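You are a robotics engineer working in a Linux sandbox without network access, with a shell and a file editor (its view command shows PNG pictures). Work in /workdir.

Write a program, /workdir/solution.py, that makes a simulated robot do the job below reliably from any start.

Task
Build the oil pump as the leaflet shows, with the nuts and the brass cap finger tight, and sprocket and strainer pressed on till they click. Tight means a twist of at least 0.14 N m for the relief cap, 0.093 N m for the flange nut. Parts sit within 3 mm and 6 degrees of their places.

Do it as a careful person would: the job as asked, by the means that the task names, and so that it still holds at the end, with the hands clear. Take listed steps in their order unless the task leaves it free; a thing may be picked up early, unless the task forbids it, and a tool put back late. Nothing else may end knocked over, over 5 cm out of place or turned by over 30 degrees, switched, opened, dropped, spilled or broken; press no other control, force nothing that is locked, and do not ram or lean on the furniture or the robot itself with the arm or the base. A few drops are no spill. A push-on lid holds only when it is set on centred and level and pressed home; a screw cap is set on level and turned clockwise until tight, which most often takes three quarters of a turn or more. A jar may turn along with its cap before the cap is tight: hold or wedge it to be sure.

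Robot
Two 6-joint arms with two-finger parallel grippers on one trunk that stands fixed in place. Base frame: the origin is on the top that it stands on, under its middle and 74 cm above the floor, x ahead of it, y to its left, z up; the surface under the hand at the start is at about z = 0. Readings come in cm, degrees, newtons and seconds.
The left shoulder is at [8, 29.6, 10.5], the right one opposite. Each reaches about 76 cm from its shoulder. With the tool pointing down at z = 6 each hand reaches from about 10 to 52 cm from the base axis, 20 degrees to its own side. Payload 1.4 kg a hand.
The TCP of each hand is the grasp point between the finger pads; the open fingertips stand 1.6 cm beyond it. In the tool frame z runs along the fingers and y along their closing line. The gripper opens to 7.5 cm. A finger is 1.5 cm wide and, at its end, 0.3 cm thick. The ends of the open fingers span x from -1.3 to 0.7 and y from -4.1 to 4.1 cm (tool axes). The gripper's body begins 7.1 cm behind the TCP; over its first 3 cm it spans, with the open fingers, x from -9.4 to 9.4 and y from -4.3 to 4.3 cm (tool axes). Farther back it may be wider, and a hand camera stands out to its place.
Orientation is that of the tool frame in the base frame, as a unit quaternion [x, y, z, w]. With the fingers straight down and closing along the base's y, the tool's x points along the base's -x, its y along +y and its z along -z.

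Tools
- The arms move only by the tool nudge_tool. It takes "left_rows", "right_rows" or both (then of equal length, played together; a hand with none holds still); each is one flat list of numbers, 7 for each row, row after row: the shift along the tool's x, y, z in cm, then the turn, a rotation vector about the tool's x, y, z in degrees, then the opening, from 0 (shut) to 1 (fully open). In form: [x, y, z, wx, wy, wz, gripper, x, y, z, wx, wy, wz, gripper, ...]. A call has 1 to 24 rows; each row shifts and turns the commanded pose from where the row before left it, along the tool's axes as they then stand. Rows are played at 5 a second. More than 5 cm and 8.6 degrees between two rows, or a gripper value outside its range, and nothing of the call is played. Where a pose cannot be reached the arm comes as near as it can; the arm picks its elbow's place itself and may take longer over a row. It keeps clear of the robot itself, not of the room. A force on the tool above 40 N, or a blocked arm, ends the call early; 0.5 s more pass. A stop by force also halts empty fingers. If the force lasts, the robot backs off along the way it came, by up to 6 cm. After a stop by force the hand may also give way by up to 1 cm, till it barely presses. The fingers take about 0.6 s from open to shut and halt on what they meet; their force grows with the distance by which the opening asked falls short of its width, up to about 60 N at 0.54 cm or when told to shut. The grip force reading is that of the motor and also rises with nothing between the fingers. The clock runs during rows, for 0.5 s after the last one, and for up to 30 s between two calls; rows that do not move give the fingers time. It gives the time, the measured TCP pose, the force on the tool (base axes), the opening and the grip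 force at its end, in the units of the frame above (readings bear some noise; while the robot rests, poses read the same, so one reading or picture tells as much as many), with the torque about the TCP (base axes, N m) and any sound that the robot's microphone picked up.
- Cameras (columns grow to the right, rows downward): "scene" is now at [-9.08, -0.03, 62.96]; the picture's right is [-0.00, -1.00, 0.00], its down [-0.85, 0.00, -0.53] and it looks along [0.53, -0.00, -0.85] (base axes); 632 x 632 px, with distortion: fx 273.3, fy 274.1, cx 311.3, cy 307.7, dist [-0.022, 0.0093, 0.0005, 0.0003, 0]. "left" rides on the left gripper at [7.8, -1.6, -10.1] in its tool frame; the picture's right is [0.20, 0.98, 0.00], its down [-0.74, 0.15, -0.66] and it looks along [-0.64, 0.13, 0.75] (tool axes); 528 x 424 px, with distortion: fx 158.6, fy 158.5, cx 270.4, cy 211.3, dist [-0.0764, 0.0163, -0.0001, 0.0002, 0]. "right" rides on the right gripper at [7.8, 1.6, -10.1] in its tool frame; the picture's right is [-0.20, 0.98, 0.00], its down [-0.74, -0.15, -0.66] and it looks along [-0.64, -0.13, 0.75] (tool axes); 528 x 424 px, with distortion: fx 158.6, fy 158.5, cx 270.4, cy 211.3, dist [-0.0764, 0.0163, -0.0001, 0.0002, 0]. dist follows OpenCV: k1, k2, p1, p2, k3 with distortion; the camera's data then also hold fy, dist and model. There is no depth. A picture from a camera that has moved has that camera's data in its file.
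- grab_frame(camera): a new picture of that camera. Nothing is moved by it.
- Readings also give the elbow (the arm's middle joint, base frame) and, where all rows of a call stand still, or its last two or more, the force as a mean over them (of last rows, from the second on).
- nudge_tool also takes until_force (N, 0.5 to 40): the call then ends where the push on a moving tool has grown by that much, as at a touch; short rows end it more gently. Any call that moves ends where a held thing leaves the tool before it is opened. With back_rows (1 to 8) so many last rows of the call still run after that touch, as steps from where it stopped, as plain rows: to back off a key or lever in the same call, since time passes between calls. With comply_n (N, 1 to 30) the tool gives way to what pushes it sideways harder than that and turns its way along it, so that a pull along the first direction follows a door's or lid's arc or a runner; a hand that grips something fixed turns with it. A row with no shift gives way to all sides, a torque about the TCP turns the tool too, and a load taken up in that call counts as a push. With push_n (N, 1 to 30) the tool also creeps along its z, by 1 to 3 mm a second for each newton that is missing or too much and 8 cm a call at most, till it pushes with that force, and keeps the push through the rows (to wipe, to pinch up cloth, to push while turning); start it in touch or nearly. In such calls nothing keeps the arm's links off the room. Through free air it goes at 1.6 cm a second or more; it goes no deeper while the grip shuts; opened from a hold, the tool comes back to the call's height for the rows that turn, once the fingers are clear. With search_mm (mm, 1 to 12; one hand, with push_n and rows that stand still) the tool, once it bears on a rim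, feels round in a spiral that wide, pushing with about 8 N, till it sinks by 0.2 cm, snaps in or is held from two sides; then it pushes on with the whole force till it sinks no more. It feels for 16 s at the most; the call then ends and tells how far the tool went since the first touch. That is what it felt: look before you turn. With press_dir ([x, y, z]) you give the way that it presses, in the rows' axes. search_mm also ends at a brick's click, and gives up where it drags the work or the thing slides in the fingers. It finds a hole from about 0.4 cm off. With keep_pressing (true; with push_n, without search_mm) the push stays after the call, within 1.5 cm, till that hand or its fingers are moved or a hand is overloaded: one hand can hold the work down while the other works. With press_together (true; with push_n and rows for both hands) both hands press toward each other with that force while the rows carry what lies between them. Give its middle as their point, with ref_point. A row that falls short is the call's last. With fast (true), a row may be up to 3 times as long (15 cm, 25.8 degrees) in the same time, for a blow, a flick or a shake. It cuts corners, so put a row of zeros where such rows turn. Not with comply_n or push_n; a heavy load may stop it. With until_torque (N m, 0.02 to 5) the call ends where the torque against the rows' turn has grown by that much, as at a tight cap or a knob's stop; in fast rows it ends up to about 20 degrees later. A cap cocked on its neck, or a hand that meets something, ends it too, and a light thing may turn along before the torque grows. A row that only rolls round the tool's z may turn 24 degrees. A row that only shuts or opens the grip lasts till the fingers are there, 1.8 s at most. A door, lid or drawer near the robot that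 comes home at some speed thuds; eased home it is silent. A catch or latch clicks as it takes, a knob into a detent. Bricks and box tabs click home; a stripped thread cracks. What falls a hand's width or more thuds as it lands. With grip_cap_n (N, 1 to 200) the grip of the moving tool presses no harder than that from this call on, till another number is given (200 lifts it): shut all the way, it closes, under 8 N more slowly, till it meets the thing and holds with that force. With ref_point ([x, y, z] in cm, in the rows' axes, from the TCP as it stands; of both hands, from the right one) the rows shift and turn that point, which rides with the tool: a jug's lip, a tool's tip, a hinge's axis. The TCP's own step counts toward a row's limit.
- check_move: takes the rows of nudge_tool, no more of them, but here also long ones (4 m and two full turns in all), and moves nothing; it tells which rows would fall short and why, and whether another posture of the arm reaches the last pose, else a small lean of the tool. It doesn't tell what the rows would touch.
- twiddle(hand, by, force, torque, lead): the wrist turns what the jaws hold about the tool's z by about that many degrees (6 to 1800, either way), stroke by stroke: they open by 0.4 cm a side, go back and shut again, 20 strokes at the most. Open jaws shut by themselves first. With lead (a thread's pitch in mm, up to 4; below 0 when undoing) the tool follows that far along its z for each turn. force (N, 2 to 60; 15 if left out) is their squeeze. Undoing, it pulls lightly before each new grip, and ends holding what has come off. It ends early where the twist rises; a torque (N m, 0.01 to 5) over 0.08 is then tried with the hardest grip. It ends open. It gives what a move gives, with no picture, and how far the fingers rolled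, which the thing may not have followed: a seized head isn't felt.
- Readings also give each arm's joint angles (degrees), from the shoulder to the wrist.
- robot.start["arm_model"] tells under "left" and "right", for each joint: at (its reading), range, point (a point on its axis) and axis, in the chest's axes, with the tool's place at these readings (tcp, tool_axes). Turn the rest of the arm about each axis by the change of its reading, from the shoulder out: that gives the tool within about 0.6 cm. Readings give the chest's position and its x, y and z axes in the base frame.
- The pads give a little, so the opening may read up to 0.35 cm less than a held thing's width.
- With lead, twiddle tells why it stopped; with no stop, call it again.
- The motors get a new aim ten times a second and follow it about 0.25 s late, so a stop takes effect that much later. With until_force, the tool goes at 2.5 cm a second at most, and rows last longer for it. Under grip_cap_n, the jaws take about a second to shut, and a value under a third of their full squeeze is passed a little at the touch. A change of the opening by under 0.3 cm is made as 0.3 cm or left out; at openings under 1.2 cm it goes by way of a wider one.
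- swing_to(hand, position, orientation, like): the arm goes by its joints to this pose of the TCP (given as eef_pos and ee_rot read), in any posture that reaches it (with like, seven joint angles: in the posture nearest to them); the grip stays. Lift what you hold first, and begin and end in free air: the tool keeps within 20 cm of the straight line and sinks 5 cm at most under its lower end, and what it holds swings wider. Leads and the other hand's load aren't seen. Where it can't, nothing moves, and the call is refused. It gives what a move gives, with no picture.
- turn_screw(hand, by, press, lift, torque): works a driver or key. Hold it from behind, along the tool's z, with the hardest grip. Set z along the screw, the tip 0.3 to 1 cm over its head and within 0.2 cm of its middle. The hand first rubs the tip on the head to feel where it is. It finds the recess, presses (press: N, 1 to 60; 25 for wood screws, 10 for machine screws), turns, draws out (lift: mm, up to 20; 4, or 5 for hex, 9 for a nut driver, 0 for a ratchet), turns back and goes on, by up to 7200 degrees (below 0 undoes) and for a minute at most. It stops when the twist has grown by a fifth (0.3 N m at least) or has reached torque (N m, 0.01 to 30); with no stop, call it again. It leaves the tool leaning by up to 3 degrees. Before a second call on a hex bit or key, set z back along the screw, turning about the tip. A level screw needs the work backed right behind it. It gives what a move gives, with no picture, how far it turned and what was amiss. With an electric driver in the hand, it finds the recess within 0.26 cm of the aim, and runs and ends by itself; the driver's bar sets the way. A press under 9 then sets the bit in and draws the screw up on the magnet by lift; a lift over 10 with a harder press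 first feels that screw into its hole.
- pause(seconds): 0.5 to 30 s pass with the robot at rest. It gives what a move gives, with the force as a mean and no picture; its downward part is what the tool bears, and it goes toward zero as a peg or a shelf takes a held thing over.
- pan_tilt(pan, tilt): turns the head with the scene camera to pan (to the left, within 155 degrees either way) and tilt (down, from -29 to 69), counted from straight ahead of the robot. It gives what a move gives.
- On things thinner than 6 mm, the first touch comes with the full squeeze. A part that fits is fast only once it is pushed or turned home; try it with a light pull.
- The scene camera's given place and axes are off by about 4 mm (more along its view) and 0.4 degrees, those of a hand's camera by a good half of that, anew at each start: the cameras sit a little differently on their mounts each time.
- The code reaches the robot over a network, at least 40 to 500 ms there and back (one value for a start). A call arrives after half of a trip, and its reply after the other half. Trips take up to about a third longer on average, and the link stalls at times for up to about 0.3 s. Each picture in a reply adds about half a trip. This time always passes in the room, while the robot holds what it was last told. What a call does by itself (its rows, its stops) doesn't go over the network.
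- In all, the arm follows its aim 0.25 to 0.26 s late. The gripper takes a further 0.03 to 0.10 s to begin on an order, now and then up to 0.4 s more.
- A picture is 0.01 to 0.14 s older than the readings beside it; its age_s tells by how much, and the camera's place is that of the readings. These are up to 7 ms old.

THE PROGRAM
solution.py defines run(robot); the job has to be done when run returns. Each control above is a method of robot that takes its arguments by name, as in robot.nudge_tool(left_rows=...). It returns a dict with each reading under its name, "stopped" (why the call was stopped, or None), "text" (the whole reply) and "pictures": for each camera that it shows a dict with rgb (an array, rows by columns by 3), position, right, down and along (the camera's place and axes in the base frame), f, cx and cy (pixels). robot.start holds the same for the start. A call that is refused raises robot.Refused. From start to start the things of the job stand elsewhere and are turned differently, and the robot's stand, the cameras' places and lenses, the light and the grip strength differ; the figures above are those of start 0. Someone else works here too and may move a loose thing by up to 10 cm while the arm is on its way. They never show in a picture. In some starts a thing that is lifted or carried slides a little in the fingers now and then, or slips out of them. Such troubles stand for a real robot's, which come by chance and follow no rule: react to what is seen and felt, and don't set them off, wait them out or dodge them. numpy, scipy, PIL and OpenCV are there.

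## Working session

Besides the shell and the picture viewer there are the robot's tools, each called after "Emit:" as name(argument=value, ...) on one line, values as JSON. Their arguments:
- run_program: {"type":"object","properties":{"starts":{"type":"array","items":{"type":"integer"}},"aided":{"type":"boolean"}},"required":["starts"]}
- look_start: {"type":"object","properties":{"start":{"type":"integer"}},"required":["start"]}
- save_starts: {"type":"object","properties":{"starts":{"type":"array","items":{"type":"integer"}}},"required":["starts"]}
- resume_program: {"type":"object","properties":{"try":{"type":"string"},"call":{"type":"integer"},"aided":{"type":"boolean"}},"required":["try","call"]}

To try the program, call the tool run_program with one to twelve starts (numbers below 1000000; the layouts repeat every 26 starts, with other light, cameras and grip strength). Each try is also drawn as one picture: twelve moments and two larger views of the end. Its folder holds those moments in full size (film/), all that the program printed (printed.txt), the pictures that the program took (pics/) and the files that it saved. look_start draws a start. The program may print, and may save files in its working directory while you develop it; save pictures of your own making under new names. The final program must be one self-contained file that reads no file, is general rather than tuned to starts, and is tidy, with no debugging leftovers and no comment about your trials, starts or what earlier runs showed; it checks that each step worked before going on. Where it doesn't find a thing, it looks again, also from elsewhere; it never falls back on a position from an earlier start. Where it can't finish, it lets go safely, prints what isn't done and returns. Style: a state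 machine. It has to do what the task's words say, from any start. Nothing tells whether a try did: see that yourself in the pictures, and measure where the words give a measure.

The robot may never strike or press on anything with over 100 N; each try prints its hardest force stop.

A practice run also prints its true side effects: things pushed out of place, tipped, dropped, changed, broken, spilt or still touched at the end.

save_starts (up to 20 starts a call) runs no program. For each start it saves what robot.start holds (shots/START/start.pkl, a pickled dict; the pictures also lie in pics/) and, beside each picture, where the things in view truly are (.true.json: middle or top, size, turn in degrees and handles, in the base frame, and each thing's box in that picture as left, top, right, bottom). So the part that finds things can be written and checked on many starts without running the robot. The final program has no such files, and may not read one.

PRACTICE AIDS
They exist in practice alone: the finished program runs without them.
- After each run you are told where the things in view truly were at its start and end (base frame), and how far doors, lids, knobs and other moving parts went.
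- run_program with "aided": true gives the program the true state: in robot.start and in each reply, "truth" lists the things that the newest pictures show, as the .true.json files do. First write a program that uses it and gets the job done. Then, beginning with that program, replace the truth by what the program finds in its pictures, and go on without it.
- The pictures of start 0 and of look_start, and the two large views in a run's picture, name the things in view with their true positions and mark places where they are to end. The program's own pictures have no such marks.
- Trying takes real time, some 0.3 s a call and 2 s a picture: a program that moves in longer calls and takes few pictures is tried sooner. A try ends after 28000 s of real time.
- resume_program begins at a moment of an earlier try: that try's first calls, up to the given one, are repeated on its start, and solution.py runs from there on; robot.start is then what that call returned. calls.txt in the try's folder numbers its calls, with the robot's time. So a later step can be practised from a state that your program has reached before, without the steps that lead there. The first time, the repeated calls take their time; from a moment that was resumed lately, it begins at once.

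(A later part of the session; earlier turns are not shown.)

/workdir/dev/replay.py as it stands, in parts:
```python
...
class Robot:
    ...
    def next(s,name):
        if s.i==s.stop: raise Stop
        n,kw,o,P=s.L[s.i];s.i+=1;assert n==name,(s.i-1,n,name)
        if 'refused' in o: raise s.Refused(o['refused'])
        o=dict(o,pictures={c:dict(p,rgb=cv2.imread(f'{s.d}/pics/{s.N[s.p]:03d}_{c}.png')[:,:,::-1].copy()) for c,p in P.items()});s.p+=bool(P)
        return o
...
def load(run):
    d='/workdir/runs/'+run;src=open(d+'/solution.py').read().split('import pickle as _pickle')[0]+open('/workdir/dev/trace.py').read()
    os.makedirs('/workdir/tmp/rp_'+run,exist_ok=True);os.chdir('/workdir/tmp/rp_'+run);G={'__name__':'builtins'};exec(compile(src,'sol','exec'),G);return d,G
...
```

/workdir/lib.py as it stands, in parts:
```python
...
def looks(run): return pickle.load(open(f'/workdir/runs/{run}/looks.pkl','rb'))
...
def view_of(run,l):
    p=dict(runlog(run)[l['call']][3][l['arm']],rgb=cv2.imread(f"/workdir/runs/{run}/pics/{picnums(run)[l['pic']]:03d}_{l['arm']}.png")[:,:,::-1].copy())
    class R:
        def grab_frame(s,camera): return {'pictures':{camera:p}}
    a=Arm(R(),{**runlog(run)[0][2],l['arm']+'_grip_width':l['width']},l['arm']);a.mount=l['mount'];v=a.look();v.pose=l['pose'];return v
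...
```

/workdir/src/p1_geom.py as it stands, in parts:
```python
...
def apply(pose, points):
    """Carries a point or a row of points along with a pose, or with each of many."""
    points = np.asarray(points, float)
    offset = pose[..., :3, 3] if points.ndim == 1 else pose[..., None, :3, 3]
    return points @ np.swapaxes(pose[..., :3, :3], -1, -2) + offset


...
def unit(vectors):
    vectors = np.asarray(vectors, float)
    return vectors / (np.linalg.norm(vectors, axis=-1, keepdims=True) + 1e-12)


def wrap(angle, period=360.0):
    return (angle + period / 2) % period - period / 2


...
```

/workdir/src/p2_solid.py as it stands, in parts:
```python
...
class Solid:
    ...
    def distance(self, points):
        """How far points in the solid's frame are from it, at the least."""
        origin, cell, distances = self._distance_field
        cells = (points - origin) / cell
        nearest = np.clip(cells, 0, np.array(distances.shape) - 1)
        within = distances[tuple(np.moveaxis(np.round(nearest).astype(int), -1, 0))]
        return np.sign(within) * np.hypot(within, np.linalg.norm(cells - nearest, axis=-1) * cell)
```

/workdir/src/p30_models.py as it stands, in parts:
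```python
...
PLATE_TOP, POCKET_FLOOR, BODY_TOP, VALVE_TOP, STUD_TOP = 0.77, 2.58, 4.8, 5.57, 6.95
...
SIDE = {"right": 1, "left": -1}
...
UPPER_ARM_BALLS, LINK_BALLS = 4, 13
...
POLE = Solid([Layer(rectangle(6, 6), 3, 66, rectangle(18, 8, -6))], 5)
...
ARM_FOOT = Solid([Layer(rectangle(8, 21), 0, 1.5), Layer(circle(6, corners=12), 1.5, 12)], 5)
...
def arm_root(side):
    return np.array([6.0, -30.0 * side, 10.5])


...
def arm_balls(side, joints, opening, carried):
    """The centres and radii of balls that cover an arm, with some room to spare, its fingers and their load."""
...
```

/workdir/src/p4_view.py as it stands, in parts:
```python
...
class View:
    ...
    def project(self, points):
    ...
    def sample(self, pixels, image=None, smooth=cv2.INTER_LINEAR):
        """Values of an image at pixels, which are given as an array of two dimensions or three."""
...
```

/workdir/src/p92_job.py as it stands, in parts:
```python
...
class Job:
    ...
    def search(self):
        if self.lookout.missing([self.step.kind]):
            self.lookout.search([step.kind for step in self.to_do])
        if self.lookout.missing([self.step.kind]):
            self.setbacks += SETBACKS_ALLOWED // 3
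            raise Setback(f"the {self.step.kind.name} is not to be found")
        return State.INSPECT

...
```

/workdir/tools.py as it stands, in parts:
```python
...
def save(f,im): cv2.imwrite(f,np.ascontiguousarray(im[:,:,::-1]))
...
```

View /workdir/tmp/v.png

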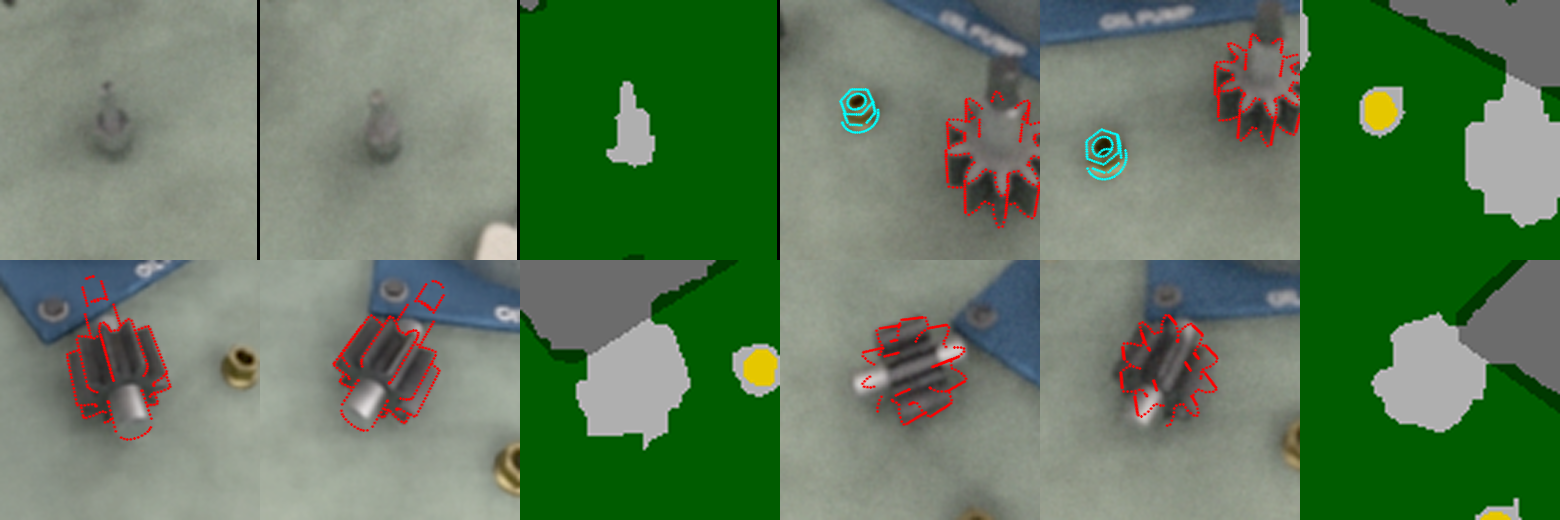

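```bash
cd /workdir; python3 - <<'E'
import json,glob,pickle,numpy as np
for s in range(26):
    B,L,tr=pickle.load(open(f'tmp/layout{s}.pkl','rb'))
    T=[]
    for f in glob.glob(f'shots/{s}/pics/*.true.json'):
        d=json.load(open(f)); T+=d if isinstance(d,list) else d.get('things',[])
    for t in tr:
        c=[u for u in T if u['name']==t['name']]
        d=min([np.linalg.norm(np.subtract(u['centre'],t['centre'])) for u in c],default=-1)
        r=min(np.hypot(t['centre'][0]-6,t['centre'][1]-y) for y in (30,-30))
        if (d>1 and (len({tuple(u['centre']) for u in c})==3 or 'nut' not in t['name'])) or r>56 or (t['tilt']>5 and 'str' not in t['name']): print(s,t['name'],t['centre'],t['tilt'],'r',round(r),'moved',round(d,1),c[0]['centre'] if c else '',c[0]['tilt'] if c else '')
E
```

```text
0 relief piston [69.6, -10.8, 2.1] 0 r 66 moved 0.0 [69.6, -10.8, 2.1] 0
0 relief spring [55.5, 1.4, 1.3] 0 r 57 moved 0.0 [55.5, 1.4, 1.3] 0
1 drive sprocket [65.4, 39.5, 0.7] 0 r 60 moved 0.0 [65.4, 39.5, 0.7] 0
1 oil strainer [60.5, 9.9, 1.6] 76 r 58 moved 0.0 [60.5, 9.9, 1.6] 76
2 long shaft gear [62.7, 13.5, 3.7] 0 r 59 moved 0.0 [62.7, 13.5, 3.7] 0
10 short shaft gear [35.8, 22.2, 1.8] 90 r 31 moved 0.0 [35.8, 22.2, 1.8] 90
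18 short shaft gear [35.6, 59.6, 1.8] 90 r 42 moved 0.0 [35.6, 59.6, 1.8] 90
19 drive sprocket [59.2, 73.4, 0.7] 0 r 69 moved 0.0 [59.2, 73.4, 0.7] 0
22 long shaft gear [59.1, 48.3, 3.7] 0 r 56 moved 0.0 [59.1, 48.3, 3.7] 0
22 oil strainer [60.3, 11.9, 1.6] 76 r 57 moved 0.0 [60.3, 11.9, 1.6] 76
24 relief piston [66.9, -18.6, 2.1] 0 r 62 moved 0.0 [66.9, -18.6, 2.1] 0
24 flange nut [65.0, -32.8, 0.6] 0 r 59 moved 0.0 [65.0, -32.8, 0.6] 0
24 flange nut [67.0, -39.6, 0.6] 0 r 62 moved 0.0 [65.0, -32.8, 0.6] 0
25 pump cover [72.5, 7.7, 1.1] 0 r 70 moved 0.0 [72.5, 7.7, 1.1] 0
25 drive sprocket [62.2, 38.8, 0.7] 0 r 57 moved 0.0 [62.2, 38.8, 0.7] 0
```

```bash
cd /workdir; grep -B3 -A8 "SHORT" runs/019_start13/trace.txt | cut -c1-220; python3 - <<'E'
import re,collections,numpy as np
for s in (2,6,13):
    L=open(f'runs/019_start{s}/trace.txt').read().split('\n');out=[]
    for i,l in enumerate(L):
        if '== SET_IN' in l: out.append('\n  '+' '.join(l.split()[4:])+':')
        if ' height ' in l: out.append('h'+l.split()[3])
        if ' bear 2 ' in l: out.append('push'+L[i-1].split()[3])
        if 'HEARD' in l: out.append(l.split()[-1])
        if '== CHECK' in l: m=next(x for x in L[i:] if 'seated' in x); out.append('CHK'+re.search(r'seated (\[.*?\] (None|\(\d+, [\d.]+))',m)[1])
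    print(s,' '.join(out))
E
```

```text
[219 295]   inspect [18.0, 29.0] left [('flange nut', [18.32, 29.37, 0.52], 0, 0.72)]
[219 295]   grasp left lean 22.5 w 1.29 3.09 merit -0.97 q [48.0, -13.0, 148.0, 59.0, 104.0, -45.0] [-56.0, 11.0, 110.0, 67.0, 69.0, 62.0] to [29.44, 45.59, 5.6]
[219 295] == TAKE flange nut
[220 302] SHORT left  row 24 (row 24: the arm would meet the robot's body; short by 1.7 cm and 4.0 degrees) [51.2, -18.5, 0.0, 138.8, 71.1, 102.7, -42.4]
[220 302] !! SETBACK Setback the left arm: a move fell short ['take:1663', 'travel:1355', 'follow:1131', '_play:1152']
[220 302] == RECOVER flange nut
[223 306] == SEARCH flange nut
[223 306] == INSPECT flange nut
[228 314]   inspect [18.0, 29.0] left [('flange nut', [18.33, 29.38, 0.53], 0, 0.76)]
[228 314]   grasp left lean 7.5 w 1.49 2.59 merit -2.0 q [29.0, -21.0, 148.0, 58.0, 93.0, -46.0] [-31.0, 17.0, 97.0, 71.0, 91.0, -16.0] to [29.44, 45.59, 5.6]
[228 314] == TAKE flange nut
[238 330]   took [0.72, 0.73, 0.72, 0.73, 0.69] 1.41 slip [-0.08, -0.0, 0.04]
2 
  long shaft gear: h1.29 CHK[0.84, 0.84] (180, 1.21 
  short shaft gear: h1.4 push14.0 h1.37 CHK[0.75, 0.75] (157, 1.22 
  pump cover: h4.84 CHK[0.69, 0.69] (337, 4.82 
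  flange nut: h6.41 CHK[0.57, 0.6] (115, 5.55 
  flange nut: h6.35 CHK[0.59, 0.59] (111, 5.57 
  flange nut: h6.4 CHK[0.64, 0.63] (111, 5.58 
  relief piston: h3.38 push26.0 h2.63 CHK[0.55, 0.57] (48, 2.51 
  relief spring: h4.4 CHK[0.77, 0.77] (86, 4.43 
  relief cap: h5.16 CHK[0.87, 0.87] (102, 4.65 
  drive sprocket: h7.31 snap push17.0 CHK[0.64, 0.64] (305, 7.09 
  oil strainer: h4.72 push11.0 h4.72 h3.35 snap push17.0 CHK[0.46, 0.4] (100, 3.06
6 
  long shaft gear: h1.22 CHK[0.69, 0.69] (209, 1.2 
  short shaft gear: h1.17 CHK[0.78, 0.78] (145, 1.25 
  pump cover: h4.82 CHK[0.65, 0.64] (321, 4.74 
  flange nut: h6.24 CHK[0.68, 0.7] (109, 5.6 
  flange nut: h6.37 CHK[0.64, 0.62] (117, 5.58 
  flange nut: h6.3 CHK[0.7, 0.7] (110, 5.64 
  relief piston: h2.57 CHK[0.58, 0.59] (50, 2.53 
  relief spring: h4.48 CHK[0.64, 0.65] (85, 4.37 
  relief cap: h5.45 thud
13 
  long shaft gear: h1.21 CHK[0.76, 0.76] (194, 1.22 
  short shaft gear: h1.13 CHK[0.74, 0.73] (194, 1.18 
  pump cover: h4.76 CHK[0.64, 0.64] (337, 4.82 
  flange nut: h6.24 CHK[0.54, 0.56] (109, 5.63 
  flange nut: h6.25 CHK[0.53, 0.53] (111, 5.61 
  flange nut: h6.39 CHK[0.58, 0.59] (110, 5.62 
  relief piston: h2.63 CHK[0.61, 0.61] (53, 2.7 
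  relief spring: h4.53 CHK[0.69, 0.68] (91, 4.58 
  relief cap: h5.37 CHK[0.66, 0.66] (114, 4.73 
  drive sprocket: h7.31 snap push17.0 h7.2 CHK[0.55, 0.55] (305, 7.09 
  oil strainer: h3.45 snap push17.0 CHK[0.61, 0.51] (262, 3.35
```

```bash
cd /workdir; cat dev/selfc.py; python3 - <<'E'
from lib import *
import re
seen=set()
for f in sorted(glob.glob('runs/*/log.pkl')):
    import os
    if os.path.getsize(f)>6e7: continue
    for e in pickle.load(open(f,'rb')):
        o=e[2] if len(e)>2 and isinstance(e[2],dict) else {}
        for k in o:
            if 'out of reach' in k and 'meet' in str(o[k]):
                h=k.split()[0];q=np.delete(o[h+'_joint angles'],2);key=(h,tuple((q/8).round()))
                if key in seen: continue
                seen.add(key);c,r=arm_balls(SIDE[h],q,o[h+'_grip_width'],np.zeros((0,4)))
                d=(ARM_FOOT.distance(c-arm_root(SIDE[h])*(1,1,0))-r)[4:];p=(POLE.distance(c)-r);u=unit(c[1]-c[0]);fu=(np.linalg.norm(np.cross(c-c[0],u),axis=1)-r-4.5)[LINK_BALLS:]
                print(f[5:16],h[0],q.round(),'foot',d.min().round(1),d.argmin()+4,(c[d.argmin()+4]-arm_root(SIDE[h])*(1,1,0)).round(),'pole',p.min().round(1),'ua',fu.min().round(1),'tcp',(np.array(o[h+'_eef_pos'])-arm_root(SIDE[h])*(1,1,0)).round(1),str(o[k]).split('meet')[1][:45])
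E
```

```text
import sys; sys.path.insert(0,'/workdir')
from lib import *
def gaps(side,q):
    c,r=arm_balls(side,q,7.5,np.zeros((0,4)));F=link_frames(side,q)
    cam=apply(F[6],camera_mount(side)[:3,3]);loc=apply(inverse(F[0]),cam);up=apply(inverse(F[1]),cam)
    return loc.round(1),up.round(1),(ARM_FOOT.distance(c[13:]-arm_root(side)*(1,1,0))-r[13:]).min().round(1)
ok=[]
for d in sorted(glob.glob('runs/01[5-8]*')):
    L=pickle.load(open(d+'/log.pkl','rb'))
    for i,(name,kw,o,P) in enumerate(L):
        if name!='nudge_tool': continue
        h='left' if 'left_rows' in kw else 'right';q=np.delete(o[h+'_joint angles'],2)
        if "robot's" in o['text'] or 'other arm' in o['text']: print(h,q,*gaps(SIDE[h],q))
        else: ok.append((length(gaps(SIDE[h],q)[0]),h,q))
for l,h,q in sorted(ok,key=lambda e:e[0])[:40:5]: print('ok',round(l,1),h,q,*gaps(SIDE[h],q))
018_start26 l [ 26. -43. 131.  77.  86. -13.] foot 3.7 92 [ 6. -8. 15.] pole 16.6 ua -1.7 tcp [ 9.3 -4.6 12.5]  the robot's body; short by 0.8 cm and 0.0 de
018_start29 l [ 28. -43. 131.  74.  88.  -7.] foot 4.5 46 [ 0. -0. 20.] pole 16.7 ua -1.5 tcp [10.3 -5.4 12.5]  the robot's body; short by 1.1 cm and 5.0 de
018_start29 r [ 81. -47. 131.  72.  87.  -6.] foot 4.1 46 [-1.  0. 20.] pole 5.3 ua -1.4 tcp [ 1.6 11.9 13.2]  the robot's body; short by 2.2 cm and 7.0 de
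018_start39 l [-74. -41. 132.  68.  88.  -6.] foot 3.5 46 [ 1.  2. 19.] pole 5.5 ua -0.9 tcp [ 4.1 13.5 12.2]  the robot's body; short by 1.9 cm and 3.0 de
018_start39 l [ 56. -44. 132.  70.  82. -16.] foot 3.6 46 [ 2. -1. 19.] pole 7.1 ua -1.3 tcp [  6.3 -11.3  12.3]  the robot's body; short by 0.5 cm and 2.0 de
018_start44 l [ -3. -41. 132.  69.  91.  -2.] foot 3.6 46 [ 2. -1. 19.] pole 19.4 ua -1.1 tcp [13.4  1.2 12. ]  the robot's body; short by 1.5 cm and 5.0 de
018_start47 l [ 13. -42. 130.  76.  89.  -3.] foot 4.0 64 [ 9. -6. 12.] pole 19.3 ua -1.4 tcp [10.7 -2.5 12.6]  the robot's body; short by 1.6 cm and 1.0 de
019_start13 l [ 51. -18. 139.  71. 103. -42.] foot 1.9 18 [ 8. -6. 12.] pole 12.7 ua 2.0 tcp [11.4 -3.8  6.5]  the robot's body; short by 1.7 cm and 4.0 de
```

```bash
cd /workdir; cat > tmp/v.py <<'E'
from lib import *
ims=[]
for run,k in (('019_start2',0),('019_start6',1),('019_start13',4)):
    l=looks(run)[k]; v=view_of(run,l); B=[p for n,p in l['fixed'] if n=='BODY'][0]
    x,y=np.meshgrid(np.arange(-10,12,.045),np.arange(10,-8,-.045))
    im=v.sample(v.project(apply(B,np.c_[x.ravel(),y.ravel(),np.full(x.size,PLATE_TOP)])).reshape(*x.shape,2),v.rgb).copy()
    im[(np.abs(wrap(x,2))<.03)&(np.abs(wrap(y,2))<.2)|(np.abs(wrap(y,2))<.03)&(np.abs(wrap(x,2))<.2)]=(255,255,0)
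    ims.append(im)
for run,k in (('019_start2',8),('019_start6',12),('019_start13',14)): ims.append(cv2.resize(view_of(run,looks(run)[k]).rgb[270::-1,::-1],(489,251)))
save('tmp/v.png',np.vstack([np.hstack(ims[:3]),np.hstack(ims[3:])]))
E
python3 - < tmp/v.py
```

```text
(no output)
```

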